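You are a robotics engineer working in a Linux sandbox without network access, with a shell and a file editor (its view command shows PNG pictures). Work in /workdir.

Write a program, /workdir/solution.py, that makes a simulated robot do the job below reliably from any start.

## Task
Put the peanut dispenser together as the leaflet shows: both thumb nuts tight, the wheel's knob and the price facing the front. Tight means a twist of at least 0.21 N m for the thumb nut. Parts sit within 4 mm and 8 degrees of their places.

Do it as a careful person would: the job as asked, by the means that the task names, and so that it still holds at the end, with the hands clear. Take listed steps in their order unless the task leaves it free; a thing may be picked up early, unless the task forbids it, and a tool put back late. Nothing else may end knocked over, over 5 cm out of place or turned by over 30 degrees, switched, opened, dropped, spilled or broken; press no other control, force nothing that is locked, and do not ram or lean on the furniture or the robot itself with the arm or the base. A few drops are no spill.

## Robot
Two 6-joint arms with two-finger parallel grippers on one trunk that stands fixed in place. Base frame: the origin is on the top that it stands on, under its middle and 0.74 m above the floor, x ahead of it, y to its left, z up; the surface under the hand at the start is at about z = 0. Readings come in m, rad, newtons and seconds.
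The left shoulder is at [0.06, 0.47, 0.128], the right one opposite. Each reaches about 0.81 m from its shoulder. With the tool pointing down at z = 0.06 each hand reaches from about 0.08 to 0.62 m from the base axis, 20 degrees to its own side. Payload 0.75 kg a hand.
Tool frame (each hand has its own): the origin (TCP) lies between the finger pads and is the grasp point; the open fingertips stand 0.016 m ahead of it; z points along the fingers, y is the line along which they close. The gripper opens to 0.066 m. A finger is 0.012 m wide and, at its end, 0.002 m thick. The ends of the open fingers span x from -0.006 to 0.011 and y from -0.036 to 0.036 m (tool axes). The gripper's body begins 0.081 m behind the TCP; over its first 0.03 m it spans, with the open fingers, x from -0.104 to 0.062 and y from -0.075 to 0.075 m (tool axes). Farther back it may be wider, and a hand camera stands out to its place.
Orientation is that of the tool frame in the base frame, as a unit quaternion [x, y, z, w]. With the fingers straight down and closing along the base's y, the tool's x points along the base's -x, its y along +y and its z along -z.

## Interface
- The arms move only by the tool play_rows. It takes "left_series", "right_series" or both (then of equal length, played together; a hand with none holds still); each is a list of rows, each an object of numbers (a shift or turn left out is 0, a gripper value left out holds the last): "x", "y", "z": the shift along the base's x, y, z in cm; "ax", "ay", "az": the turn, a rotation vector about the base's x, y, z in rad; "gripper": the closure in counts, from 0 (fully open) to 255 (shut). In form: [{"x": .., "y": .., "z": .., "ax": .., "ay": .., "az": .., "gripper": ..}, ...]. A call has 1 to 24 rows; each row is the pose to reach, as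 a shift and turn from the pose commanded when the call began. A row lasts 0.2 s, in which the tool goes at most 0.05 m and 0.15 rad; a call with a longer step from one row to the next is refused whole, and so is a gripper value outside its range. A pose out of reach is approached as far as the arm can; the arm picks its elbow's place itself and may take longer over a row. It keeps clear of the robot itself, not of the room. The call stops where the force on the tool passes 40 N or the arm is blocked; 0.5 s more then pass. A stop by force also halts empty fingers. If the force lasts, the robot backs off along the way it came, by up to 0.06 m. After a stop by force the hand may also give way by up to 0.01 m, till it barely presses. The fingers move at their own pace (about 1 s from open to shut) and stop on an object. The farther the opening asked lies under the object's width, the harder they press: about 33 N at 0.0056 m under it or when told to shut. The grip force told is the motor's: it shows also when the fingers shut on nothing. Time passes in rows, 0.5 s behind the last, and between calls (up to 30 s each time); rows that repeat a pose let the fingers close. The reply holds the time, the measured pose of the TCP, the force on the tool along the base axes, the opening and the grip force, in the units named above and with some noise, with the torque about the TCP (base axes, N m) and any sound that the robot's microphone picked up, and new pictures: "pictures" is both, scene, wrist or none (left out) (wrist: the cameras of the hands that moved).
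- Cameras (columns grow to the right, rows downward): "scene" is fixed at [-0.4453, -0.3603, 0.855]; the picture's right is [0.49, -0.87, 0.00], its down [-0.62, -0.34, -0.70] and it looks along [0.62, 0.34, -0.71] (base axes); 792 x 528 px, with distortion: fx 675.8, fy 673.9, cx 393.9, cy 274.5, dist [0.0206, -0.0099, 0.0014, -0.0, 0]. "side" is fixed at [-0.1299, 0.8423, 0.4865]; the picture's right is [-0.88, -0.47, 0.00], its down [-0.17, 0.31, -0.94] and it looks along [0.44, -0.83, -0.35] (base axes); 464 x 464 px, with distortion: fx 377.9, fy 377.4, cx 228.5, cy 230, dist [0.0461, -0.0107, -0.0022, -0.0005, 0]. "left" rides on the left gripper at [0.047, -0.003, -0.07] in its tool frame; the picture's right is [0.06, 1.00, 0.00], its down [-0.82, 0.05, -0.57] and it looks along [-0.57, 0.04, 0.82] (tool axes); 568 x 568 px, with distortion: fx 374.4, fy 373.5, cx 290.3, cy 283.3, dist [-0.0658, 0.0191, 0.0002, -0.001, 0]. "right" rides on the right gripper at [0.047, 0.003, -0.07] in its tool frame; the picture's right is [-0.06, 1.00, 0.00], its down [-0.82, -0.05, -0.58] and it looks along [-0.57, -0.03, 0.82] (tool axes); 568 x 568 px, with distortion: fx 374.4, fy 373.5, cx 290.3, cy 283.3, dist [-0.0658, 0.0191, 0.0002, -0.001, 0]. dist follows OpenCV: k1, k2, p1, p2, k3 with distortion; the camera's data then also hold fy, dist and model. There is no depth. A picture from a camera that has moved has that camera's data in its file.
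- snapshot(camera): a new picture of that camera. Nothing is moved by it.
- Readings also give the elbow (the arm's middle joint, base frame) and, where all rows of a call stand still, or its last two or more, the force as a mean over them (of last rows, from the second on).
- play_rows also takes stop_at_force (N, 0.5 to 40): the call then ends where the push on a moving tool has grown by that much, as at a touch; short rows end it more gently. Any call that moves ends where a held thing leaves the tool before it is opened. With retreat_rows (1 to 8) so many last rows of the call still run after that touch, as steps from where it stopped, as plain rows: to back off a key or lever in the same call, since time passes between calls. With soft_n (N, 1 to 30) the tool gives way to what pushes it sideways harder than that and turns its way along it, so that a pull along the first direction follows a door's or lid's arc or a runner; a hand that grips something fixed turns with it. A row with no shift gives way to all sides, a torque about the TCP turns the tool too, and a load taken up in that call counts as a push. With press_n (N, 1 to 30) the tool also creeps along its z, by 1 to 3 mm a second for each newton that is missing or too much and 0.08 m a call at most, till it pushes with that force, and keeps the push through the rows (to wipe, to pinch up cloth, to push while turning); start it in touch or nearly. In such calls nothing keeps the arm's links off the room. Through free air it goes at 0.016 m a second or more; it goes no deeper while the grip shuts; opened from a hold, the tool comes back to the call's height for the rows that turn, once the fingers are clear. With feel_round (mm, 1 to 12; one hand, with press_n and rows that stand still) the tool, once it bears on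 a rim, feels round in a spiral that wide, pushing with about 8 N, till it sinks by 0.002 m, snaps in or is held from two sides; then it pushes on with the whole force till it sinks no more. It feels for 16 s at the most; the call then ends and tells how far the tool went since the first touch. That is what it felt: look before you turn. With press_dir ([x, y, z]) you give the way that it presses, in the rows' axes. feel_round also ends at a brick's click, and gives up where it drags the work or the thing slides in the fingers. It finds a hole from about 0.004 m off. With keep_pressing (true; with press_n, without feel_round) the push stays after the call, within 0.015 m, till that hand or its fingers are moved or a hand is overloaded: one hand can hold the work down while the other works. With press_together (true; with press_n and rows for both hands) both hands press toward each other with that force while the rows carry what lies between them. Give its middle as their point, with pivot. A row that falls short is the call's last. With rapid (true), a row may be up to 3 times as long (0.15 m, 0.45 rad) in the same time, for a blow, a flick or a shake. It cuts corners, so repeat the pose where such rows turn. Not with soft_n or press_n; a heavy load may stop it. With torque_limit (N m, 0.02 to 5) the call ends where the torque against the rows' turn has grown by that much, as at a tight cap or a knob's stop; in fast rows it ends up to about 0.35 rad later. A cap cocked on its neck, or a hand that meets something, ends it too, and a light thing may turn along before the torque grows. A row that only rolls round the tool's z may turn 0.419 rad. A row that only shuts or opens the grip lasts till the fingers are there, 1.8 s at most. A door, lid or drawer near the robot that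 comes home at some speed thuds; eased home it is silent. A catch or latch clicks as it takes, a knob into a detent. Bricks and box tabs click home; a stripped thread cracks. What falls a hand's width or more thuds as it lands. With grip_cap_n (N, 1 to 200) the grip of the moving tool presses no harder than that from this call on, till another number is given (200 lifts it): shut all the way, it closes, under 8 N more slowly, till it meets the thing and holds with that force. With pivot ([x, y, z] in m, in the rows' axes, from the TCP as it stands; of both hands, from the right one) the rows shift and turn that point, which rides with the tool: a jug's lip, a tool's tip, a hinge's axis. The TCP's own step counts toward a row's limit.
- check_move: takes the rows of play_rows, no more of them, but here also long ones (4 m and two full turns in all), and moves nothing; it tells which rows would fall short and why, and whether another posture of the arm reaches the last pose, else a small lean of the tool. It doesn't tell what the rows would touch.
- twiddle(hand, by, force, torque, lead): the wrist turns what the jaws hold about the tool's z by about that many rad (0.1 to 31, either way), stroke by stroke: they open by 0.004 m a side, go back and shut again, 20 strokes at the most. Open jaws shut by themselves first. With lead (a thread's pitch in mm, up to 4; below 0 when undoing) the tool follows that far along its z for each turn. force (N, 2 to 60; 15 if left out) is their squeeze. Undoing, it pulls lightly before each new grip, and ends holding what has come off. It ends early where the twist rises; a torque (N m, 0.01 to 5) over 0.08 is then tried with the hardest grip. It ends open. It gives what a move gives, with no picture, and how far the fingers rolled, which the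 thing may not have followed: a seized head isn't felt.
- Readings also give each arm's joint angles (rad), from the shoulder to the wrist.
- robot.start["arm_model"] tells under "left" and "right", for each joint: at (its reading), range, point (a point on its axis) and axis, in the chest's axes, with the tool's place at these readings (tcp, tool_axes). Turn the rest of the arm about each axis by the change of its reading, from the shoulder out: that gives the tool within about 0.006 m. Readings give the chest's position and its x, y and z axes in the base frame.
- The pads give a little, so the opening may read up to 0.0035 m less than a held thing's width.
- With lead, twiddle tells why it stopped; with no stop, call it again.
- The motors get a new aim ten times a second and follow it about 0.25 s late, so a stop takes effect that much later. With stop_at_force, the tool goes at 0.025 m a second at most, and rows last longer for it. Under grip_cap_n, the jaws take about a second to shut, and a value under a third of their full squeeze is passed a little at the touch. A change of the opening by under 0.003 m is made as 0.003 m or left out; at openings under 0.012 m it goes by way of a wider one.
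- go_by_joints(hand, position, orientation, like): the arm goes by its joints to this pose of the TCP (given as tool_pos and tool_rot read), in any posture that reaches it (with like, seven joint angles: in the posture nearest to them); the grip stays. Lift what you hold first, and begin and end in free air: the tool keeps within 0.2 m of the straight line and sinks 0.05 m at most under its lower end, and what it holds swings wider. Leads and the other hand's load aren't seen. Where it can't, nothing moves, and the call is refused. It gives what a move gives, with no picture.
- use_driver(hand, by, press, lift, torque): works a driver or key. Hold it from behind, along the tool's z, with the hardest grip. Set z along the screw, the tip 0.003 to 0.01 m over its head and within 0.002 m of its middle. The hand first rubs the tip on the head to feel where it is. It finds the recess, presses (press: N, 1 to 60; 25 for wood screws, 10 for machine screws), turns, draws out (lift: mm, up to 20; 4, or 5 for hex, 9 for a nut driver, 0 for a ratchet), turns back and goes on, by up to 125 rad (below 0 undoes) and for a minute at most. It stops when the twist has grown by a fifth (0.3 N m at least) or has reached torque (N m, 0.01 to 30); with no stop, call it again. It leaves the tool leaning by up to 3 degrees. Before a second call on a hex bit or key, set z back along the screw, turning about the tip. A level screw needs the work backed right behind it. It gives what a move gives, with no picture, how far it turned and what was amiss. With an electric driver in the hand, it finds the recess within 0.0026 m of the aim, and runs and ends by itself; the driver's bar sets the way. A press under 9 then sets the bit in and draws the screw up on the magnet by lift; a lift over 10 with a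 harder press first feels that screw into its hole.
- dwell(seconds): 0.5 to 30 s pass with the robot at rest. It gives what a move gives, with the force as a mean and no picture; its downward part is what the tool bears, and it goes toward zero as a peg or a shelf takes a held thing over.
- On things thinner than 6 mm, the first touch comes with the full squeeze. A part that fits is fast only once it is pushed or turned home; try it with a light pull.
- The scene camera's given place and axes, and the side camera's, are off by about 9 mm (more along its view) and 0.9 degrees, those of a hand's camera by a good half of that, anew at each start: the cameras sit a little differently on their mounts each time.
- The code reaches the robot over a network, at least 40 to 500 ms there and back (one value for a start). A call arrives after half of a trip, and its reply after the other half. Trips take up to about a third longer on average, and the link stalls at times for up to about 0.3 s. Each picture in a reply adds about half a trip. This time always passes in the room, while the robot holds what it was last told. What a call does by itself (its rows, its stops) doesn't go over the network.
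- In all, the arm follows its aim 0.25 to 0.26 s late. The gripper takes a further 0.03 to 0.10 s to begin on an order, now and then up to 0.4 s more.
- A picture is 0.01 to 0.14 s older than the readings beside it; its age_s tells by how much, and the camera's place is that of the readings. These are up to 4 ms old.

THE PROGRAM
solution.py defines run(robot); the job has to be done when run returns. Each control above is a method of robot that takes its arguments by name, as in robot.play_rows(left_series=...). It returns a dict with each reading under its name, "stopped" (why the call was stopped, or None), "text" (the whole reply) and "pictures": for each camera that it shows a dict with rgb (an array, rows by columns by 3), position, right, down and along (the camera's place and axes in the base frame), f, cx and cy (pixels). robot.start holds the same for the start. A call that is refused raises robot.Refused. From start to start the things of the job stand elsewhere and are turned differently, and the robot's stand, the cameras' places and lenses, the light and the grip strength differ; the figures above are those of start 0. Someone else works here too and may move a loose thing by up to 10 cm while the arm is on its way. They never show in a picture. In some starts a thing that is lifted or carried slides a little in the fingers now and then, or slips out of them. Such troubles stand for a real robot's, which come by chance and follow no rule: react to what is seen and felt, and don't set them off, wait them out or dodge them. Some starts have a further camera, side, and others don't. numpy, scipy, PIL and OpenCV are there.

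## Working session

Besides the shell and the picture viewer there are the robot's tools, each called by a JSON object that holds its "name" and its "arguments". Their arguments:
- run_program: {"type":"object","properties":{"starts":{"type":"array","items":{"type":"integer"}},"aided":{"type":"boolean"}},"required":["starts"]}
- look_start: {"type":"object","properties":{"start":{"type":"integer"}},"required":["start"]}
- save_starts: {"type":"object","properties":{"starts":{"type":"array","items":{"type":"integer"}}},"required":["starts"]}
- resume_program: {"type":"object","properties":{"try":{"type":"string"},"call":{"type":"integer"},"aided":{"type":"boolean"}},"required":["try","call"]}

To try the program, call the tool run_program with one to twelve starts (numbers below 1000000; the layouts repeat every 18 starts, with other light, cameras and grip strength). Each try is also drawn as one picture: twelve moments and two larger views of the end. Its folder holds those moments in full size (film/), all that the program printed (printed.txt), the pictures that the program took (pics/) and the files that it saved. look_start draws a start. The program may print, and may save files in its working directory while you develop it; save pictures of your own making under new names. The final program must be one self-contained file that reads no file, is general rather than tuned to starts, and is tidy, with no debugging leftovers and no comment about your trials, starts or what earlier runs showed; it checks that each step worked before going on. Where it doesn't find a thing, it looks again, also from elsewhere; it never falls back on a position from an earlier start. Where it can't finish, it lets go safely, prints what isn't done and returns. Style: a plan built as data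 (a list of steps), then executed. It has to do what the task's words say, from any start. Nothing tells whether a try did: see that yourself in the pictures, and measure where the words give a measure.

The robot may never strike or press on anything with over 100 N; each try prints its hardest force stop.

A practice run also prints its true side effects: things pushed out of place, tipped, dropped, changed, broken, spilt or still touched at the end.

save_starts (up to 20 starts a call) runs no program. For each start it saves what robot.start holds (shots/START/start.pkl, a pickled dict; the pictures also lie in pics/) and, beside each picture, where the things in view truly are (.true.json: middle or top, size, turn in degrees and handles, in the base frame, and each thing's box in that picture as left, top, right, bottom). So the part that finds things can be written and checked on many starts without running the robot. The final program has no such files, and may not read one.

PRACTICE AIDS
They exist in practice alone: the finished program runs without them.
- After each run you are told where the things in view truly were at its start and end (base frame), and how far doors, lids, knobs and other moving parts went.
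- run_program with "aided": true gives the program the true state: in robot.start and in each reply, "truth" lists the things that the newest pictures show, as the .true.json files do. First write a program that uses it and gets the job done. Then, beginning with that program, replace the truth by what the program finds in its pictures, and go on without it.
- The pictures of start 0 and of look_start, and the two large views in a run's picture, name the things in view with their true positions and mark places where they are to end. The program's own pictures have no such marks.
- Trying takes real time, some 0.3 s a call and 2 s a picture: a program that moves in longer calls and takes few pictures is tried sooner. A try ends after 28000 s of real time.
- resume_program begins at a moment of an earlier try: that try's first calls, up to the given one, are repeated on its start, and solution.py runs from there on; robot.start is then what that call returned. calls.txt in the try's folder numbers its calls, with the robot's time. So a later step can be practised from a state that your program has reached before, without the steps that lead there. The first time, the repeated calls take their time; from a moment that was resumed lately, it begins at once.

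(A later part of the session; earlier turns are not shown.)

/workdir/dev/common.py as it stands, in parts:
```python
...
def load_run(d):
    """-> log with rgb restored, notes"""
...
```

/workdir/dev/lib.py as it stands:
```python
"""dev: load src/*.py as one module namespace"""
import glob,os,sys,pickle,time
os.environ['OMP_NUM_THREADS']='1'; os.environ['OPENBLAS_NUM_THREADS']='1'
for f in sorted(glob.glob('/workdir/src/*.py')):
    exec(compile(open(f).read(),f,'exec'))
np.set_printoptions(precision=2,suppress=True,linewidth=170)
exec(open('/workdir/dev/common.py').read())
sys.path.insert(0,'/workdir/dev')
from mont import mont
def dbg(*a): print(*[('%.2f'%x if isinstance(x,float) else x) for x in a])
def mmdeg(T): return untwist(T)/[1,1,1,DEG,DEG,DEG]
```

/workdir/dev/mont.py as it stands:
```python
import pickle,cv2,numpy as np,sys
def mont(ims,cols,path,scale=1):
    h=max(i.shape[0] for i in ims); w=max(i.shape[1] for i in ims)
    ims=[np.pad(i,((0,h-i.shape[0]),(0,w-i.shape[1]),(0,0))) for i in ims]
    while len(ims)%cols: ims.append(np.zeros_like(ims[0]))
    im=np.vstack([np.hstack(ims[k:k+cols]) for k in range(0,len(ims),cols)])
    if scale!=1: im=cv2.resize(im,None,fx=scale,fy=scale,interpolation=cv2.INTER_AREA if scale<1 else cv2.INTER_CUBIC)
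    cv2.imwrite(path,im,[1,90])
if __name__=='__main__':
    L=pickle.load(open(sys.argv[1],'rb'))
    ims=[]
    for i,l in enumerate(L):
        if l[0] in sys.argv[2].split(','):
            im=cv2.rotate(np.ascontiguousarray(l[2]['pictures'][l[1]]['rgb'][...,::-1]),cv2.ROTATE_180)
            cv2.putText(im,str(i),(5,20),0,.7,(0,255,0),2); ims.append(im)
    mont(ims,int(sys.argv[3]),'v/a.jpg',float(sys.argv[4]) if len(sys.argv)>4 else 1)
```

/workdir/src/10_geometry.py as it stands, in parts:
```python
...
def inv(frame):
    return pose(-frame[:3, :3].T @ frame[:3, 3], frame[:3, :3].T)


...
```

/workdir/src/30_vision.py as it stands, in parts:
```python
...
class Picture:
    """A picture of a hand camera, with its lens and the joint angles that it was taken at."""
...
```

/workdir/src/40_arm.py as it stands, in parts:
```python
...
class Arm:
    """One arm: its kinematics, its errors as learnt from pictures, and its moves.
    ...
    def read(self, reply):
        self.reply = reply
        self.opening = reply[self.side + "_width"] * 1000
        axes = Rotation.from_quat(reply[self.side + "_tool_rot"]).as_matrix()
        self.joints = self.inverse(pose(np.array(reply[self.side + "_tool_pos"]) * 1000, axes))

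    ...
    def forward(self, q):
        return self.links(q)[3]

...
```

View /workdir/v/a.jpg

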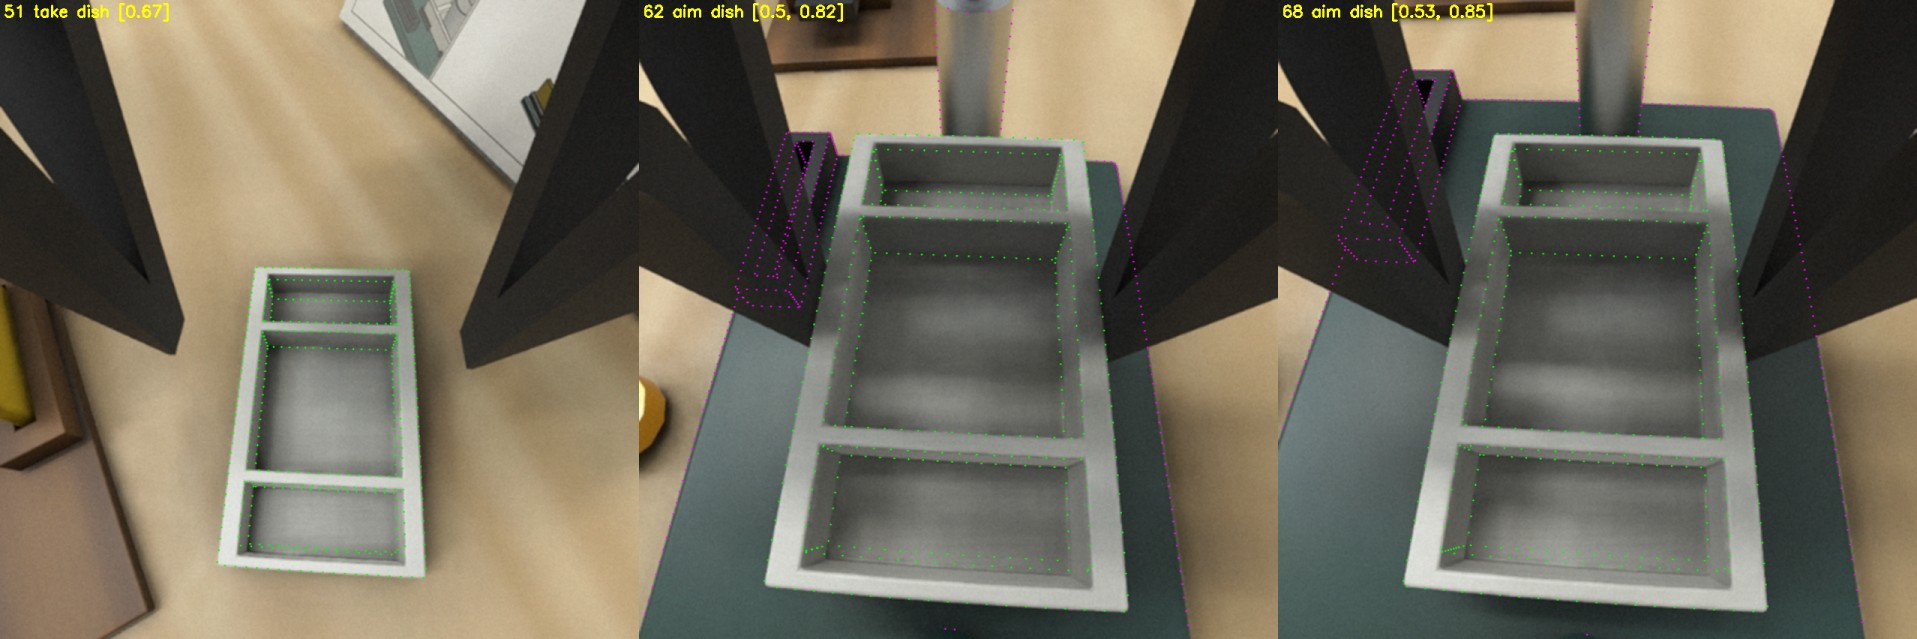

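```bash
cd /workdir && cat > dev/t9.py <<'E'
exec(open('/workdir/dev/lib.py').read())
for d in sys.argv[1:]:
    log,notes=load_run(d)
    class R: pass
    robot=R(); robot.start=log[0][3]; arms={s:Arm(robot,s) for s in('left','right')}
    out=[]
    for n,name,kw,rep in log[1:70]:
        if name=='snapshot':
            a=arms[kw['camera']]; p=Picture(rep['pictures'][a.side],a); e=mmdeg(inv(a.forward(a.joints))@p.stated@inv(a.stated_mount)); out.append(e)
        else:
            for a in arms.values(): a.read(rep)
    print(np.array(out).std(0),abs(np.array(out)).max(0)); print(np.degrees(arms['left'].joints))
    print({k:v for k,v in rep['pictures'].items()} or log[3][3]['pictures'].keys())
print([ (k,v) for k,v in [l for l in log if l[1]=='snapshot'][0][3]['pictures']['left'].items() if k!='rgb'])
E
python dev/t9.py runs/007_start2 runs/007_start3; grep -E "\] (foot \[|found)" runs/007_start3/dbg.txt | cut -c1-250
```

```text
[0.36 0.51 0.29 0.06 0.07 0.06] [1.13 1.48 1.02 0.14 0.14 0.18]
[ -64.33   48.99   49.17   -6.13   74.86 -152.76]
dict_keys([])
[0.43 0.49 0.21 0.06 0.08 0.05] [1.09 1.51 0.73 0.16 0.22 0.11]
[-90.11   3.88 118.41   7.83  48.63 138.05]
dict_keys([])
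[('position', array([0.12, 0.32, 0.43])), ('right', array([ 1., -0., -0.])), ('down', array([-0.  , -0.88,  0.47])), ('along', array([-0.  , -0.47, -0.88])), ('f', 374.4), ('cx', 290.3), ('cy', 283.3), ('fy', 373.5), ('dist', array([-0.07,  0.02,  0.  , -0.  ,  0.  ])), ('model', 'radial'), ('age_s', 0.02), ('call', 4)]
[23 31s] found leaflet 0.55 [521.41 244.62 -76.42]
[48 86s] foot [276.41 -81.56] -89.79 errors [ 0.21  0.18 -0.26 -0.33  1.04  0.97 -0.14  0.02 -0.32  0.34  0.31 -0.09 -0.01  0.35  0.83  0.21  0.7   0.28 -0.17 -1.98  0.34 -0.93 -0.42  0.25  0.09  0.06  0.27  0.11
[48 86s] found board 0.67 [287.83 177.74 -82.79]
[48 86s] found bridge 0.64 [265.46 174.47  97.3 ]
[48 86s] found plate 0.85 [336.28 182.92 -83.18]
[48 86s] found case 0.69 [ 554.42 -411.32   85.23]
[48 86s] found leaflet 0.54 [520.69 244.84 -76.42]
[48 86s] found lid 0.85 [ 226.96 -389.1   121.15]
[48 86s] found housing 0.72 [ 478.4  -189.41 -116.93]
[48 86s] found dish 0.79 [ 83.85 103.59 126.38]
[48 86s] found spout 0.75 [ 365.68 -267.97   72.54]
[48 86s] found hopper 0.60 [ 391.66 -418.53   90.94]
[48 86s] found wheel 0.70 [ 257.66 -249.32   42.88]
[48 86s] found cup 0.66 [  17.67 -239.48   26.65]
[48 86s] found nut 0.80 [106.6   -8.93   3.54]
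[48 86s] found nut 0.78 [ 109.63 -146.52   -0.42]
```

```bash
cd /workdir && wc -l src/* dev/* && cat src/10_geometry* src/20_shapes*
```

```text
    96 src/10_geometry.py
   212 src/20_shapes.py
   165 src/30_vision.py
   184 src/40_arm.py
    61 src/50_plan.py
   151 src/60_world.py
   119 src/65_finder.py
    52 src/70_calibration.py
   249 src/80_job.py
    45 dev/ba.py
    13 dev/ba2.py
    32 dev/base0.py
    72 dev/base1.py
     9 dev/build.py
    49 dev/common.py
    12 dev/e1.py
    18 dev/e2.py
    31 dev/e3.py
    10 dev/fing0.py
    63 dev/fing1.py
    13 dev/kin0.py
    41 dev/kin1.py
    10 dev/kin2.py
    11 dev/lib.py
    59 dev/models0.py
    16 dev/mont.py
     9 dev/ov.py
    15 dev/show.py
    10 dev/t1.py
     8 dev/t2.py
    18 dev/t3.py
    12 dev/t4.py
     3 dev/t5.py
    13 dev/t6.py
    27 dev/t7.py
    26 dev/t8.py
    14 dev/t9.py
   183 dev/vis0.py
    15 dev/w_main.py
    16 dev/w_survey.py
    39 dev/wrap.py
  2201 total
"""Assembles the peanut dispenser with two soft arms and their hand cameras.

Every part is known as a small solid model whose edges are fitted to the pictures. Looks at the
dispenser's foot calibrate the arms; looks at the part in the fingers guide each insertion.
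Lengths are in mm and angles in rad. A pose is a 4 x 4 matrix, and a twist is a small shift
followed by a rotation vector, both in the pose's own axes.
"""
from dataclasses import dataclass, field
from itertools import product

import cv2
import numpy as np
from scipy.spatial import ConvexHull
from scipy.spatial.transform import Rotation

DEG = np.pi / 180
RANDOM = np.random.default_rng(0)
norm = np.linalg.norm


class Trouble(Exception):
    """Something did not work out; the text says what."""


# ---------------------------------------------------------------- poses

def rot(vector):
    return cv2.Rodrigues(np.asarray(vector, float))[0]


def rotvec(matrix):
    return Rotation.from_matrix(matrix[:3, :3]).as_rotvec()


def pose(place=(0, 0, 0), axes=None):
    result = np.eye(4)
    result[:3, 3] = place
    if axes is not None:
        result[:3, :3] = axes
    return result


def turn(x=0, y=0, z=0):
    return pose(axes=rot((x, y, z)))


def flat(x=0, y=0, z=0, yaw=0):
    return pose((x, y, z), rot((0, 0, yaw)))


def inv(frame):
    return pose(-frame[:3, :3].T @ frame[:3, 3], frame[:3, :3].T)


def apply(frame, points):
    return np.asarray(points) @ frame[:3, :3].T + frame[:3, 3]


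def twist(vector):
    return pose(vector[:3], rot(vector[3:]))


def untwist(frame):
    return np.r_[frame[:3, 3], rotvec(frame)]


def raised(frame, height):
    return pose((0, 0, height)) @ frame


def heading(frame):
    return np.arctan2(frame[1, 0], frame[0, 0])


def lean(frame):
    return np.arccos(np.clip(frame[2, 2], -1, 1))


def wrap(angle, period=2 * np.pi):
    return (angle + period / 2) % period - period / 2


def blend(start, end, share):
    axes = rot(rotvec(end @ inv(start)) * share) @ start[:3, :3]
    return pose(start[:3, 3] + (end[:3, 3] - start[:3, 3]) * share, axes)


def spread(shift, degrees, about=np.eye(4)):
    """Covariance of a twist whose shifts and turns are independent in the frame `about`."""
    sigma = np.r_[np.broadcast_to(shift, 3), np.broadcast_to(degrees, 3) * DEG]
    carry = np.zeros((6, 6))
    carry[:3, :3] = carry[3:, 3:] = about[:3, :3]
    carry[:3, 3:] = np.cross(about[:3, 3], about[:3, :3].T).T
    return carry @ np.diag(sigma ** 2) @ carry.T


# ---------------------------------------------------------------- solid models

def box(xs, ys, zs):
    return np.array(list(product(xs, ys, zs)), float)


def rect(a, b, z):
    return np.array([(a, b, z), (-a, b, z), (-a, -b, z), (a, -b, z)], float)


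def ring(radius, z, x=0, y=0):
    angles = np.arange(24) * np.pi / 12
    return np.c_[x + radius * np.cos(angles), y + radius * np.sin(angles), np.full(24, z)]


def rod(radius, bottom, top, x=0, y=0):
    return np.r_[ring(radius, bottom, x, y), ring(radius, top, x, y)]


def walls(a, b, bottom, top, thick):
    loops = [rect(a - t, b - t, z) for t in (0, thick) for z in (bottom, top)]
    return [np.concatenate([loop[[i, i - 1]] for loop in loops]) for i in range(4)]


def rounded(corners, radius):
    steps = np.arange(4) * np.pi / 6
    octant = np.array([(np.cos(u) * np.cos(v), np.sin(u) * np.cos(v), np.sin(v))
                       for v in steps[:3] for u in steps] + [(0, 0, 1)])
    middle = corners.mean(0)
    return np.concatenate([c + np.sign(c - middle) * radius * (octant - 1) for c in corners])


def along(a, b, step):
    """Points on the line from a to b, each followed by the line's direction."""
    count = max(1, int(norm(b - a) / step))
    shares = (np.arange(count)[:, None] + 0.5) / count
    return np.c_[a + (b - a) * shares, np.tile((b - a) / norm(b - a), (count, 1))]


class Shape:
    """A union of convex solids, with the edges and drawn outlines that a camera can see on it."""

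    def __init__(self, solids, outlines=(), step=1.5):
        self.solids, self.planes = solids, []
        rows = []
        for corners in solids:
            hull = ConvexHull(corners)
            faces = hull.equations
            self.planes.append(faces[np.unique(faces.round(4) + 0.0, axis=0, return_index=True)[1]])
            for f, k in np.ndindex(hull.neighbors.shape):
                g = hull.neighbors[f, k]
                if g > f and faces[f, :3] @ faces[g, :3] < 0.9995:
                    line = along(*corners[np.delete(hull.simplices[f], k)], step)
                    rows.append(np.c_[line, np.tile(np.r_[faces[f, :3], faces[g, :3]], (len(line), 1))])
        rows = np.concatenate(rows)
        rows = [rows[self.is_edge(*np.split(rows, 4, axis=1))]]
        for loop in outlines:
            for a, b in zip(loop, np.roll(loop, 1, axis=0)):
                rows.append(np.pad(along(a, b, step), ((0, 0), (0, 6))))
        self.points, self.tangents, self.side_a, self.side_b = np.split(np.concatenate(rows), 4, axis=1)
        self.smooth = (self.side_a * self.side_b).sum(1) > 0.83
        self.low, self.high = np.concatenate(solids).min(0), np.concatenate(solids).max(0)
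        self.middle = (self.low + self.high) / 2
        self.cloud = self.points[np.unique(self.points // 14, axis=0, return_index=True)[1]]

    def distance(self, points):
        """A close lower bound on how far the points are from the shape."""
        bounds = [np.maximum((points @ planes[:, :3].T + planes[:, 3]).max(1),
                             norm(points - points.clip(solid.min(0), solid.max(0)), axis=1))
                  for solid, planes in zip(self.solids, self.planes)]
        return np.min(bounds, axis=0)

    def inside(self, points):
        return np.any([(points @ p[:, :3].T + p[:, 3]).max(1) < 1e-6 for p in self.planes], axis=0)

    def is_edge(self, points, tangents, side_a, side_b):
        """Tells the edges of the union from the seams between its solids."""
        out = (side_a + side_b) / norm(side_a + side_b, axis=1, keepdims=True)
        across = np.cross(tangents, out)
        filled = sum(self.inside(points + 0.2 * (np.cos(a) * out + np.sin(a) * across)).astype(int)
                     for a in (np.arange(12) + 0.27) * np.pi / 6)
        smooth = (side_a * side_b).sum(1) > 0.83
        return np.where(smooth, ~self.inside(points + 0.2 * out), (filled != 6) & (filled < 11))

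    def hides(self, points, eye, margin=-0.05):
        """Which of the points have a solid between them and the eye."""
        hidden = np.zeros(len(points), bool)
        for planes in self.planes:
            near = points @ planes[:, :3].T + planes[:, 3] - margin
            far = planes[:, :3] @ eye + planes[:, 3] - margin
            cross = near / np.where(near == far, 1e-9, near - far)
            enter = np.where(near > 0, np.where(far > 0, 2, cross), 0).max(1)
            leave = np.where((near <= 0) & (far > 0), cross, 1).min(1)
            hidden |= enter < leave
        return hidden

    def edges(self, eye):
        """The edge points that are seen from the eye, and their tangents."""
        sight = eye - self.points
        grazing = (sight * self.side_a).sum(1) * (sight * self.side_b).sum(1) < 0
        index = np.flatnonzero(~self.smooth | grazing)
        lifted = self.points[index] + 0.3 * sight[index] / norm(sight[index], axis=1, keepdims=True)
        index = index[~self.hides(lifted, eye)]
        return self.points[index], self.tangents[index]


BOTH = (-1, 1)


def foot_shape():
    solids = [rounded(box((-100, 100), (-70, 70), (2, 14)), 3.5)]
    for s in BOTH:
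        solids += [rod(9, 14, 88, 70 * s, 10), rod(3.9, 88, 106.7, 70 * s, 10),
                   box((51 * s, 53.8 * s), (-22.8, 42.8), (14, 18.5))]
        solids += [box((20 * s, 51 * s), (10 + 30 * t, 10 + 32.8 * t), (14, 18.5)) for t in BOTH]
    return Shape(solids + [wall + (-62, -54, 0) for wall in walls(35.8, 8.8, 14, 25.4, 5.1)])


def dish_shape():
    dividers = [box((23.6 * s, 27.2 * s), (-23.6, 23.6), (3, 18)) for s in BOTH]
    return Shape(walls(50, 29, 0, 18, 5.4) + dividers + [box((-44.6, 44.6), (-23.6, 23.6), (0, 3))])


def bridge_shape():
    arms = [box((29.9 * s, 85 * s), (-14.9, 14.9), (0, 8)) for s in BOTH]
    return Shape(walls(29.9, 29.9, 0, 8, 5.3) + arms, [ring(4.7, 8, 70 * s) for s in BOTH])


def spout_shape():
    funnel = np.r_[rect(16, 16, 0), rect(24, 24, 20), rect(24, 24, 26)]
    return Shape(walls(28, 28, 26, 42, 3.3) + [funnel])


def housing_shape():
    solids = [box((28 * s, 24.8 * s), (-28, 28), (8.5, 50)) for s in BOTH]
    solids += [box((-24.8, 24.8), (28 * s, 24.8 * s), (8.5, 30)) for s in BOTH]
    cheek = ((24.8, 30), (4.9, 30), (4.9, 46), (8, 50), (24.8, 50))
    solids += [np.array([(x * s, y * t, z) for x, z in cheek for y in (24.8, 28)]) for s in BOTH for t in BOTH]
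    return Shape(solids + [box((-24, 24), (-24, 24), (0, 8.5))])


def wheel_shape():
    """The axle runs along y, with the knob at its negative end."""
    rounds = [rod(14.3, -48, -38.5), rod(4, -38.5, 31), rod(7, -23, 23)]
    vanes = [apply(turn(y=k * 60 * DEG), box((-19, 19), (-19.2, 19.2), (-1.5, 1.5))) for k in range(3)]
    return Shape([solid + (0, 0, 17.2) for solid in [apply(turn(x=-90 * DEG), r) for r in rounds] + vanes])


def hopper_shape():
    body = np.r_[rect(60, 28, 108), rect(60, 28, 48.2), rect(24, 28, 8)]
    labels = [np.array([(x, 28 * s, z) for x, z in ((-40, 63.7), (40, 63.7), (40, 91.4), (-40, 91.4))]) for s in BOTH]
    return Shape([body, box((-24, 24), (-24, 24), (0, 8))], labels + [rect(57, 25, 108)])


def lid_shape():
    return Shape([rounded(box((-61, 61), (-29, 29), (7, 11)), 1.2), box((-56, 56), (-24, 24), (0, 7)),
                  rod(7, 11, 22), rod(11.4, 22, 34)])


def board_shape():
    rests = [box((41 * s, 51 * s), (-52, 8), (6, 18)) for s in BOTH]
    return Shape([box((-100, 100), (-62.5, 62.5), (0, 6)), box((-40, 40), (38, 57), (6, 18))] + rests)


def leaflet_shape():
    panel = apply(pose((125, -96.5, 0), rot((60 * DEG, 0, 0))), rect(50, 35, 0) + (0, 51, 0))
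    return Shape([np.r_[rect(210, 96, 0), box((-210, 210), (57, 60), [265])]], [panel], step=4)


SHAPES = {
    "foot": foot_shape(),
    "dish": dish_shape(),
    "cup": Shape([np.r_[ring(22.2, 0), ring(22.7, 40)]]),
    "bridge": bridge_shape(),
    "nut": Shape([rod(14.8, 3, 15)], [ring(4.1, 15)]),
    "spout": spout_shape(),
    "housing": housing_shape(),
    "wheel": wheel_shape(),
    "hopper": hopper_shape(),
    "lid": lid_shape(),
    "plate": Shape([rounded(box((-30, 30), (-3, 3), (0, 42)), 1.5)]),
    "board": board_shape(),
    "case": Shape([box((-100, 100), (-75, 75), (0, 130))], [rect(100, 24, 130)], step=4),
    "leaflet": leaflet_shape(),
    "unseen": Shape([box((-100, 800), (-700, 700), (-200, 270))], step=100),
    "arm base": Shape([rod(104, 0, 22), rod(66, 22, 160), box((-210, -60), (-50, 50), (0, 50))], step=4),
    "mast": Shape([rod(51, 0, 42), rod(38, 42, 85), np.r_[ring(26, 70), ring(30, 600, -150)]], step=4),
}


class Fingers:
    """The two fingers in the tool frame at a given opening: their outline and the view they block."""

    OUTLINE = np.array([[(-2, 0, 16), (-17, 4.2, -26)], [(-2, 0, 16), (7.8, 0, 16)], [(7.8, 2, 16), (16.6, 19.8, -26)]])
    BODY = np.array([(-2, 0, 16), (7.8, 0, 16), (7.8, 2, 16), (-2, 2, 16), (-27, 7, -54), (-22, 28, -54),
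                     (30, 5.6, -42), (20, 26.5, -42), (34, 7, -54), (33, 29, -50), (33, 7, -62), (33, 29, -62)])

    def __init__(self, opening):
        self.opening = opening
        self.middle = np.array([3, 0, 10.0])

    def side(self, points, sign):
        return (points + (0, self.opening / 2, 0)) * (1, sign, 1)

    def edges(self, eye):
        lines = np.concatenate([along(*self.side(ends, s), 1.2)[1:] for s in BOTH for ends in self.OUTLINE])
        return lines[:, :3], lines[:, 3:]

    def bodies(self):
        return [self.side(self.BODY, s) for s in BOTH]
```

```bash
cd /workdir && cat src/30_vision* src/40_arm*
```

```text
# ---------------------------------------------------------------- pictures and edge fitting

class Picture:
    """A picture of a hand camera, with its lens and the joint angles that it was taken at."""

    def __init__(self, data, arm):
        self.rgb, self.arm, self.joints = data["rgb"], arm, arm.joints
        self.call = data.get("call")  #dev
        self.focal, self.centre = np.array([data["f"], data["fy"]]), np.array([data["cx"], data["cy"]])
        self.dist = np.array(data["dist"], float)
        axes = Rotation.from_matrix(np.c_[data["right"], data["down"], data["along"]]).as_matrix()
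        self.stated = pose(np.array(data["position"]) * 1000, axes)
        self.tone = np.sqrt(self.rgb.astype(np.float32) + 10) * 16
        self.size = np.array(self.rgb.shape[1::-1])
        self.blocked = np.zeros(self.rgb.shape[:2], np.uint8)
        self.masks = None

    @property
    def frame(self):
        """The camera's pose in the base frame, by the arm's present calibration."""
        return self.arm.tool(self.joints) @ self.arm.mount

    def project(self, points):
        """Pixels of points that are given in the camera's frame."""
        xy = points[..., :2] / np.maximum(points[..., 2:], 1)
        r2, k = np.minimum((xy * xy).sum(-1, keepdims=True), 2.0), self.dist
        bent = xy * (1 + k[0] * r2 + k[1] * r2 * r2) + 2 * k[[2, 3]] * xy[..., :1] * xy[..., 1:]
        return (bent + k[[3, 2]] * (r2 + 2 * xy * xy)) * self.focal + self.centre

    def rays(self, pixels):
        """Directions in the camera's frame in which the pixels look."""
        lens = np.array([[self.focal[0], 0, self.centre[0]], [0, self.focal[1], self.centre[1]], [0, 0, 1]])
        xy = cv2.undistortPoints(np.array(pixels, float).reshape(-1, 1, 2), lens, self.dist).reshape(-1, 2)
        return np.c_[xy, np.ones(len(xy))]

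    def cover(self, mask, corners, margin=4):
        """Marks in the mask what a convex body, given in the camera's frame, covers."""
        def in_view(points):
            return norm(points[:, :2], axis=1) < 1.4 * points[:, 2]

        if not in_view(corners).all():
            a, b = np.triu_indices(len(corners), 1)
            corners = np.concatenate([corners[a] + (corners[b] - corners[a]) * s for s in np.linspace(0, 1, 25)])
            corners = corners[in_view(corners)]
        if len(corners):
            hull = cv2.convexHull(self.project(corners).round().astype(np.int32))
            cv2.fillConvexPoly(mask, hull, 1)
            cv2.polylines(mask, [hull], True, 1, 2 * margin + 1)

    def shows(self, pixels):
        index = np.clip(pixels, 0, self.size - 1).astype(int)
        within = ((pixels > 3) & (pixels < self.size - 4)).all(-1)
        return within & (self.blocked[index[..., 1], index[..., 0]] == 0)

    def steps(self, pixels, normals, reach, count):
        """Along each normal, the offsets and the strengths of the strongest steps in colour."""
        offsets = np.arange(-reach - 1.5, reach + 1.6, 0.5)
        spots = pixels[:, None] + offsets[:, None] * normals[:, None]
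        sideways = normals[:, None, ::-1] * (1, -1)
        colours = sum(cv2.remap(self.tone, (spots + k * sideways).astype(np.float32), None, cv2.INTER_LINEAR,
                                borderMode=cv2.BORDER_REPLICATE) for k in range(-2, 3)) / 5
        slope = norm(colours[:, 4:] - colours[:, :-4] + colours[:, 3:-1] - colours[:, 1:-3], axis=2) / 3
        before, here, after = slope[:, :-2], slope[:, 1:-1], slope[:, 2:]
        strength = ((here >= before) & (here > after) & self.shows(spots[:, 3:-3])) * here ** 2 / (here ** 2 + 25)
        exact = offsets[3:-3] + 0.25 * (before - after) / np.minimum(before - 2 * here + after, -1e-6)
        best = np.argsort(-strength, axis=1)[:, :count]
        return np.take_along_axis(exact, best, 1), np.take_along_axis(strength, best, 1)


class Group:
    """Shapes at fixed poses to each other, fitted as one."""

    def __init__(self, members):
        self.members = members

    def edges(self, eye):
        found = []
        for shape, frame in self.members:
            points, tangents = shape.edges(apply(inv(frame), eye))
            points, tangents = apply(frame, points), tangents @ frame[:3, :3].T
            others = [member for member in self.members if member[1] is not frame]
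            seen = ~hidden(points, eye, others, -0.8)
            found.append(np.c_[points, tangents][seen])
        found = np.concatenate(found)
        return found[:, :3], found[:, 3:]


def hidden(points, eye, screens, margin):
    result = np.zeros(len(points), bool)
    for shape, frame in screens:
        result |= shape.hides(apply(inv(frame), points), apply(inv(frame), eye), margin)
    return result


def outline(picture, shape, frame, screens=(), most=900):
    """A shape's visible edge points with their pixels and normals; poses are in the camera's frame."""
    points, tangents = shape.edges(inv(frame)[:3, 3])
    placed = apply(frame, points)
    pixels = picture.project(placed)
    ways = picture.project(placed + tangents @ frame[:3, :3].T) - pixels
    lengths = norm(ways, axis=1)
    index = np.flatnonzero(picture.shows(pixels) & (placed[:, 2] > 15) & (lengths * placed[:, 2] > 0.3 * picture.focal[0]))
    index = index[~hidden(placed[index], np.zeros(3), screens, 0.8)]
    index = index[::1 + len(index) // most]
    return points[index], pixels[index], ways[index, ::-1] * (-1, 1) / lengths[index, None]


@dataclass
class Fit:
    frame: np.ndarray
    doubt: np.ndarray
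    score: float = 0.0
    count: int = 0


def fit(picture, shape, guess, doubt, screens=()):
    """Moves a shape from a guessed pose in the camera's frame till its edges lie on the picture's.

    Many starts are drawn from the guess's covariance `doubt`, and the best one is polished. The
    score is the share of the visible edge points that meet a clear step in colour.
    """
    frame, prior = guess, np.linalg.inv(doubt)
    for width, starts, most in ((1.0, 64, 260), (0.1, 32, 320), (0.0, 1, 900)):
        points, pixels, normals = outline(picture, shape, frame, screens, most)
        if len(points) < 12:
            return Fit(guess, doubt)
        placed = apply(frame, points)
        pull = np.c_[normals, -(normals * placed[:, :2]).sum(1) / placed[:, 2]] * picture.focal[0] / placed[:, 2:]
        pull = pull @ frame[:3, :3]
        slopes = np.c_[pull, np.cross(points, pull)]
        squares = (slopes[:, :, None] * slopes[:, None]).reshape(-1, 36)
        scatter = np.sqrt(((slopes @ doubt) * slopes).sum(1).mean() * width)
        offsets, strengths = picture.steps(pixels, normals, int(np.clip(2.5 * scatter, 4, 50)), 6 if width else 3)
        moves = RANDOM.multivariate_normal(np.zeros(6), doubt * width, starts, check_valid="ignore")
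        moves[0] = 0
        moved = untwist(inv(guess) @ frame)
        for blur in np.geomspace(max(1.2, 0.4 * scatter), 0.8, 10):
            misses = offsets - (moves @ slopes.T)[..., None]
            votes = strengths * np.exp(-0.5 * (misses / blur) ** 2)
            total = votes.sum(2)
            weights = total / (total + 0.15) * min(1, 150 / len(points)) / blur ** 2
            certainty = (weights @ squares).reshape(-1, 6, 6) + prior
            drive = (weights * (votes * misses).sum(2) / (total + 1e-9)) @ slopes - (moves + moved) @ prior
            moves = moves + np.linalg.solve(certainty, drive[..., None])[..., 0]
        scores = votes.max(2).mean(1)
        best = np.argmax(scores - 0.004 * (((moves + moved) @ prior) * (moves + moved)).sum(1))
        frame = frame @ twist(moves[best])
    return Fit(frame, np.linalg.inv(certainty[best]), float(scores[best]), len(points))


def fit_fingers(picture, guess, opening):
    """Finds the tool frame in a hand camera's frame from the dark outline of the open fingers."""
    fingers = Fingers(opening)
    points, pixels, normals = outline(picture, fingers, guess)
    cores = picture.project(apply(guess, np.sign(points[:, 1:2]) * (0, opening / 2 + 8, 0) + (5, 0, -10)))
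    inward = normals * np.sign(((cores - pixels) * normals).sum(1))[:, None]
    dark = (cv2.GaussianBlur(picture.rgb.max(2), (0, 0), 1) < 75).astype(np.float32)
    shifts = box(np.arange(-18, 18.1, 1.5), np.arange(-18, 18.1, 1.5), np.arange(-18, 18.1, 2))
    spots = picture.project(apply(guess, points[::2]) + shifts[:, None])
    contrast = sum(np.sign(k) * cv2.remap(dark, (spots + k * inward[::2]).astype(np.float32), None, cv2.INTER_LINEAR)
                   for k in (-9, -4, 4, 9))
    guess = pose(shifts[contrast.mean(1).argmax()]) @ guess
    return fit(picture, fingers, guess, spread(2, 0.5))


# ---------------------------------------------------------------- the arms

UPPER_ARM, ELBOW_BEND, FOREARM, HAND = np.hypot(300, 60), np.arctan2(60, 300), 300.0, 199.7
REACH = UPPER_ARM + FOREARM - 9
LOWEST = np.array([-2.9, -1.5, 0.45, -1.5, 0.3, -2.98])
HIGHEST = np.array([2.9, 1.17, 2.85, 1.5, 2.13, 2.98])
DOWN = pose(axes=np.diag([-1.0, 1, -1]))
OPEN = 66.0
PARKED = np.array([0, -0.5, 1.75, 0, 1.8, 0])
SLACK = np.array([0.004, 0.008, 0.005, 0.005, 0.005, 0.009])
CALIBRATION_SIGMA = np.r_[np.full(6, 1.7 * DEG), np.array([0.1, 0.2, 0.6, 0.6]) * DEG, [0.8] * 3, [0.4 * DEG] * 3]


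def hand_spheres(opening):
    """Spheres (x, y, z, radius) in the tool frame that cover the hand; the first 24 are its fingers."""
    finger = [(0, 1.5, 14, 2), (6, 1.5, 14, 2), (-1, 3, 8, 3.5), (7, 3, 8, 3.5), (-3, 5.5, 0, 5.5), (8, 5.5, 0, 5.5),
              (-5, 8.5, -12, 8), (11, 8.5, -12, 8), (-9, 13, -30, 12), (14, 13, -30, 12),
              (-13, 18, -53, 16), (18, 18, -53, 16)]
    spheres = [(x, s * (y + opening / 2), z, r) for s in BOTH for x, y, z, r in finger]
    spheres += [(x, y, -96, 18) for x in (-13, 13) for y in range(-66, 67, 22)]
    spheres += [(50, 0, -78, 18), (-55, 0, -130, 25)] + [(-82, y, -128, 29) for y in (-8, 8)]
    return np.array(spheres + [(0, 0, z, 40) for z in (-125, -160, -200)], float)


class Arm:
    """One arm: its kinematics, its errors as learnt from pictures, and its moves.

    Joint angles are those of the motors. `tool` and `joints_for` go between them and the true pose.
    """

    def __init__(self, robot, side):
        self.robot, self.side = robot, side
        start = robot.start
        self.shoulder = (np.array(start["arm_model"][side]["point"][1]) + start["chest position"]) * 1000
        self.errors = np.zeros(len(CALIBRATION_SIGMA))
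        self.read(start)
        self.aim = self.joints.copy()
        self.bias, self.slack = np.zeros(6), SLACK.copy()
        self.stated_mount = inv(self.forward(self.joints)) @ Picture(start["pictures"][side], self).stated
        self.mount = None
        self.load = None

    def read(self, reply):
        self.reply = reply
        self.opening = reply[self.side + "_width"] * 1000
        axes = Rotation.from_quat(reply[self.side + "_tool_rot"]).as_matrix()
        self.joints = self.inverse(pose(np.array(reply[self.side + "_tool_pos"]) * 1000, axes))

    # Kinematics

    def links(self, q):
        """Poses of the upper arm, the forearm at the elbow, the wrist and the tool."""
        upper = pose(self.shoulder, rot((0, 0, q[0])) @ rot((0, q[1], 0)))
        fore = upper @ pose((60, 0, 300), rot((0, q[2], 0)))
        wrist = fore @ pose((0, 0, FOREARM), rot((0, 0, q[3])) @ rot((0, q[4], 0)))
        return upper, fore, wrist, wrist @ flat(z=HAND, yaw=q[5])

    def forward(self, q):
        return self.links(q)[3]

    def inverse(self, frame):
        wrist = frame[:3, 3] - frame[:3, 2] * HAND - self.shoulder
        span = np.clip(norm(wrist), 50, UPPER_ARM + FOREARM - 0.01)
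        waist, slope = np.arctan2(wrist[1], wrist[0]), np.arctan2(norm(wrist[:2]), wrist[2])
        upper = slope - np.arccos((UPPER_ARM ** 2 + span ** 2 - FOREARM ** 2) / (2 * UPPER_ARM * span)) - ELBOW_BEND
        fore = slope + np.arccos((FOREARM ** 2 + span ** 2 - UPPER_ARM ** 2) / (2 * FOREARM * span))
        rest = (rot((0, 0, waist)) @ rot((0, fore, 0))).T @ frame[:3, :3]
        return np.array([waist, upper, fore - upper, np.arctan2(rest[1, 2], rest[0, 2]), lean(rest),
                         np.arctan2(rest[2, 1], -rest[2, 0])])

    @staticmethod
    def bend(q, errors):
        """How far the joints truly stand from their motors: a zero offset, and sag under gravity."""
        pitch, weight = q[1] + q[2], 0.63
        forearm_roll = weight * np.sin(pitch) * np.sin(q[4]) * -np.sin(q[3])
        wrist = weight * (np.sin(pitch) * np.cos(q[4]) * np.cos(q[3]) + np.cos(pitch) * np.sin(q[4]))
        elbow = 3.4 * np.sin(pitch)
        torques = np.array([6.2 * np.sin(q[1] + ELBOW_BEND) + elbow, elbow, forearm_roll, wrist])
        return errors[:6] + np.r_[0, errors[6:10] * torques, 0]

    def tool(self, q=None, errors=None):
        q = self.joints if q is None else q
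        errors = self.errors if errors is None else errors
        return self.forward(q + self.bend(q, errors)) @ twist(errors[10:])

    def joints_for(self, frame):
        q = self.inverse(frame @ inv(twist(self.errors[10:])))
        return q - self.bend(q, self.errors)

    def ease(self, frame):
        """How far the pose lies within the arm's limits, in rad; below zero it is out of reach."""
        if norm(frame[:3, 3] - frame[:3, 2] * HAND - self.shoulder) > REACH:
            return -1.0
        q = self.joints_for(frame)
        return min((q - LOWEST).min(), (HIGHEST - q).min())

    def spheres(self, frame, opening, whole=True):
        """Spheres in the base frame that cover the hand at this pose, and with `whole` the forearm."""
        hand = hand_spheres(opening)
        hand[:, :3] = apply(frame, hand[:, :3])
        if not whole:
            return hand
        fore = self.links(self.inverse(frame))[1]
        return np.r_[hand, np.c_[apply(fore, box([0], [0], range(0, 300, 45))), np.full(7, 42)]]

    # Moves

    def play(self, aims, pace=1.0, rest=0, closure=None, **options):
        """Commands the joint angles in turn; `pace` is the share of the top speed."""
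        poses, last = [], self.aim
        for aim in aims:
            step = untwist(inv(self.forward(last)) @ self.forward(aim))
            count = int(max(norm(step[:3]) / 42, norm(step[3:]) / 0.125) / pace) + 1
            poses += [last + (aim - last) * k / count for k in range(1, count + 1)]
            last = aim
        poses += [last] * rest
        while poses:
            batch, poses = poses[:22], poses[22:]
            start, rows = self.forward(self.aim), []
            for end in map(self.forward, batch):
                values = np.r_[(end - start)[:3, 3] / 10, rotvec(end @ inv(start))]
                rows.append(dict(zip(("x", "y", "z", "ax", "ay", "az"), values.tolist())))
                if closure is not None:
                    rows[-1]["gripper"] = closure
            self.read(self.robot.play_rows(**{self.side + "_series": rows}, **options))
            self.aim = batch[-1].copy()
            if self.reply["stopped"] or "out of reach" in self.reply["text"]:
                self.aim = self.joints.copy()
                notes = [line for line in self.reply["text"].splitlines() if "out of reach" in line]
                raise Trouble(f"the {self.side} arm stopped: {self.reply['stopped'] or notes[0]}")

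    def grip(self, opening):
        closure = int(np.clip(round(255 * (1 - opening / OPEN)), 0, 255))
        self.play([self.aim], rest=3, closure=closure)

    def nudge(self, goal, point, shift_tolerance, turn_tolerance):
        """One correction toward the goal that makes up for each joint's friction.

        The wrist sticks and jumps, so it is left alone once it is within the tolerance, and the
        three large joints bring `point`, given in the tool frame, to its place.
        """
        wanted = self.joints_for(goal)
        wanted[3:] = np.where(abs(wanted - self.joints)[3:] > turn_tolerance, wanted[3:], self.joints[3:])
        spot = apply(self.tool(wanted), point)
        levers = np.array([apply(self.tool(wanted + 1e-4 * unit), point) - spot for unit in np.eye(6)[:3]]).T / 1e-4
        wanted[:3] += np.linalg.solve(levers, apply(goal, point) - spot)
        steps = wanted - self.joints
        ways = np.sign(steps) * (abs(steps) > np.r_[0.45 * shift_tolerance / norm(levers, axis=0), [1e-9] * 3])
        self.play([np.where(ways, wanted + self.bias + ways * self.slack, self.aim)], 0.4)
        self.learn_friction(ways)

    def learn_friction(self, ways):
        """Notes how far each joint that was driven one way or the other stayed behind its aim."""
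        surprise = (self.aim - self.joints - self.bias - ways * self.slack) * abs(ways)
        slack = np.clip(self.slack + 0.4 * ways * surprise, 0.3 * SLACK, 3 * SLACK)
        self.bias = np.clip(self.bias + surprise - ways * (slack - self.slack), -0.03, 0.03)
        self.slack = slack

    def miss(self, goal, point):
        """How far `point` of the tool is from where the goal wants it, and the largest wrist error."""
        return apply(goal, point) - apply(self.tool(), point), abs(self.joints_for(goal) - self.joints)[3:].max()

    def settle(self, goal, point, shift_tolerance, turn_tolerance, height_tolerance=1.0, tries=14):
        for _ in range(tries):
            shift, angle = self.miss(goal, point)
            dbg("      settle", shift, (self.joints_for(goal) - self.joints) * 1000, self.bias * 1000, self.slack * 1000)  #dev
            if norm(shift[:2]) < shift_tolerance and abs(shift[2]) < height_tolerance and angle < 1.3 * turn_tolerance:
                return True
            self.nudge(goal, point, shift_tolerance, turn_tolerance)
        return False

    def look(self):
        """A new picture of the hand's camera, with the joint angles that it was taken at."""
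        picture = Picture(self.robot.snapshot(camera=self.side)["pictures"][self.side], self)
        if self.mount is None:
            found = fit_fingers(picture, inv(self.stated_mount), self.opening)
            if found.score < 0.75:
                return None
            self.mount = inv(found.frame)
        for body in Fingers(self.opening).bodies():
            picture.cover(picture.blocked, apply(inv(self.mount), body))
        return picture
```

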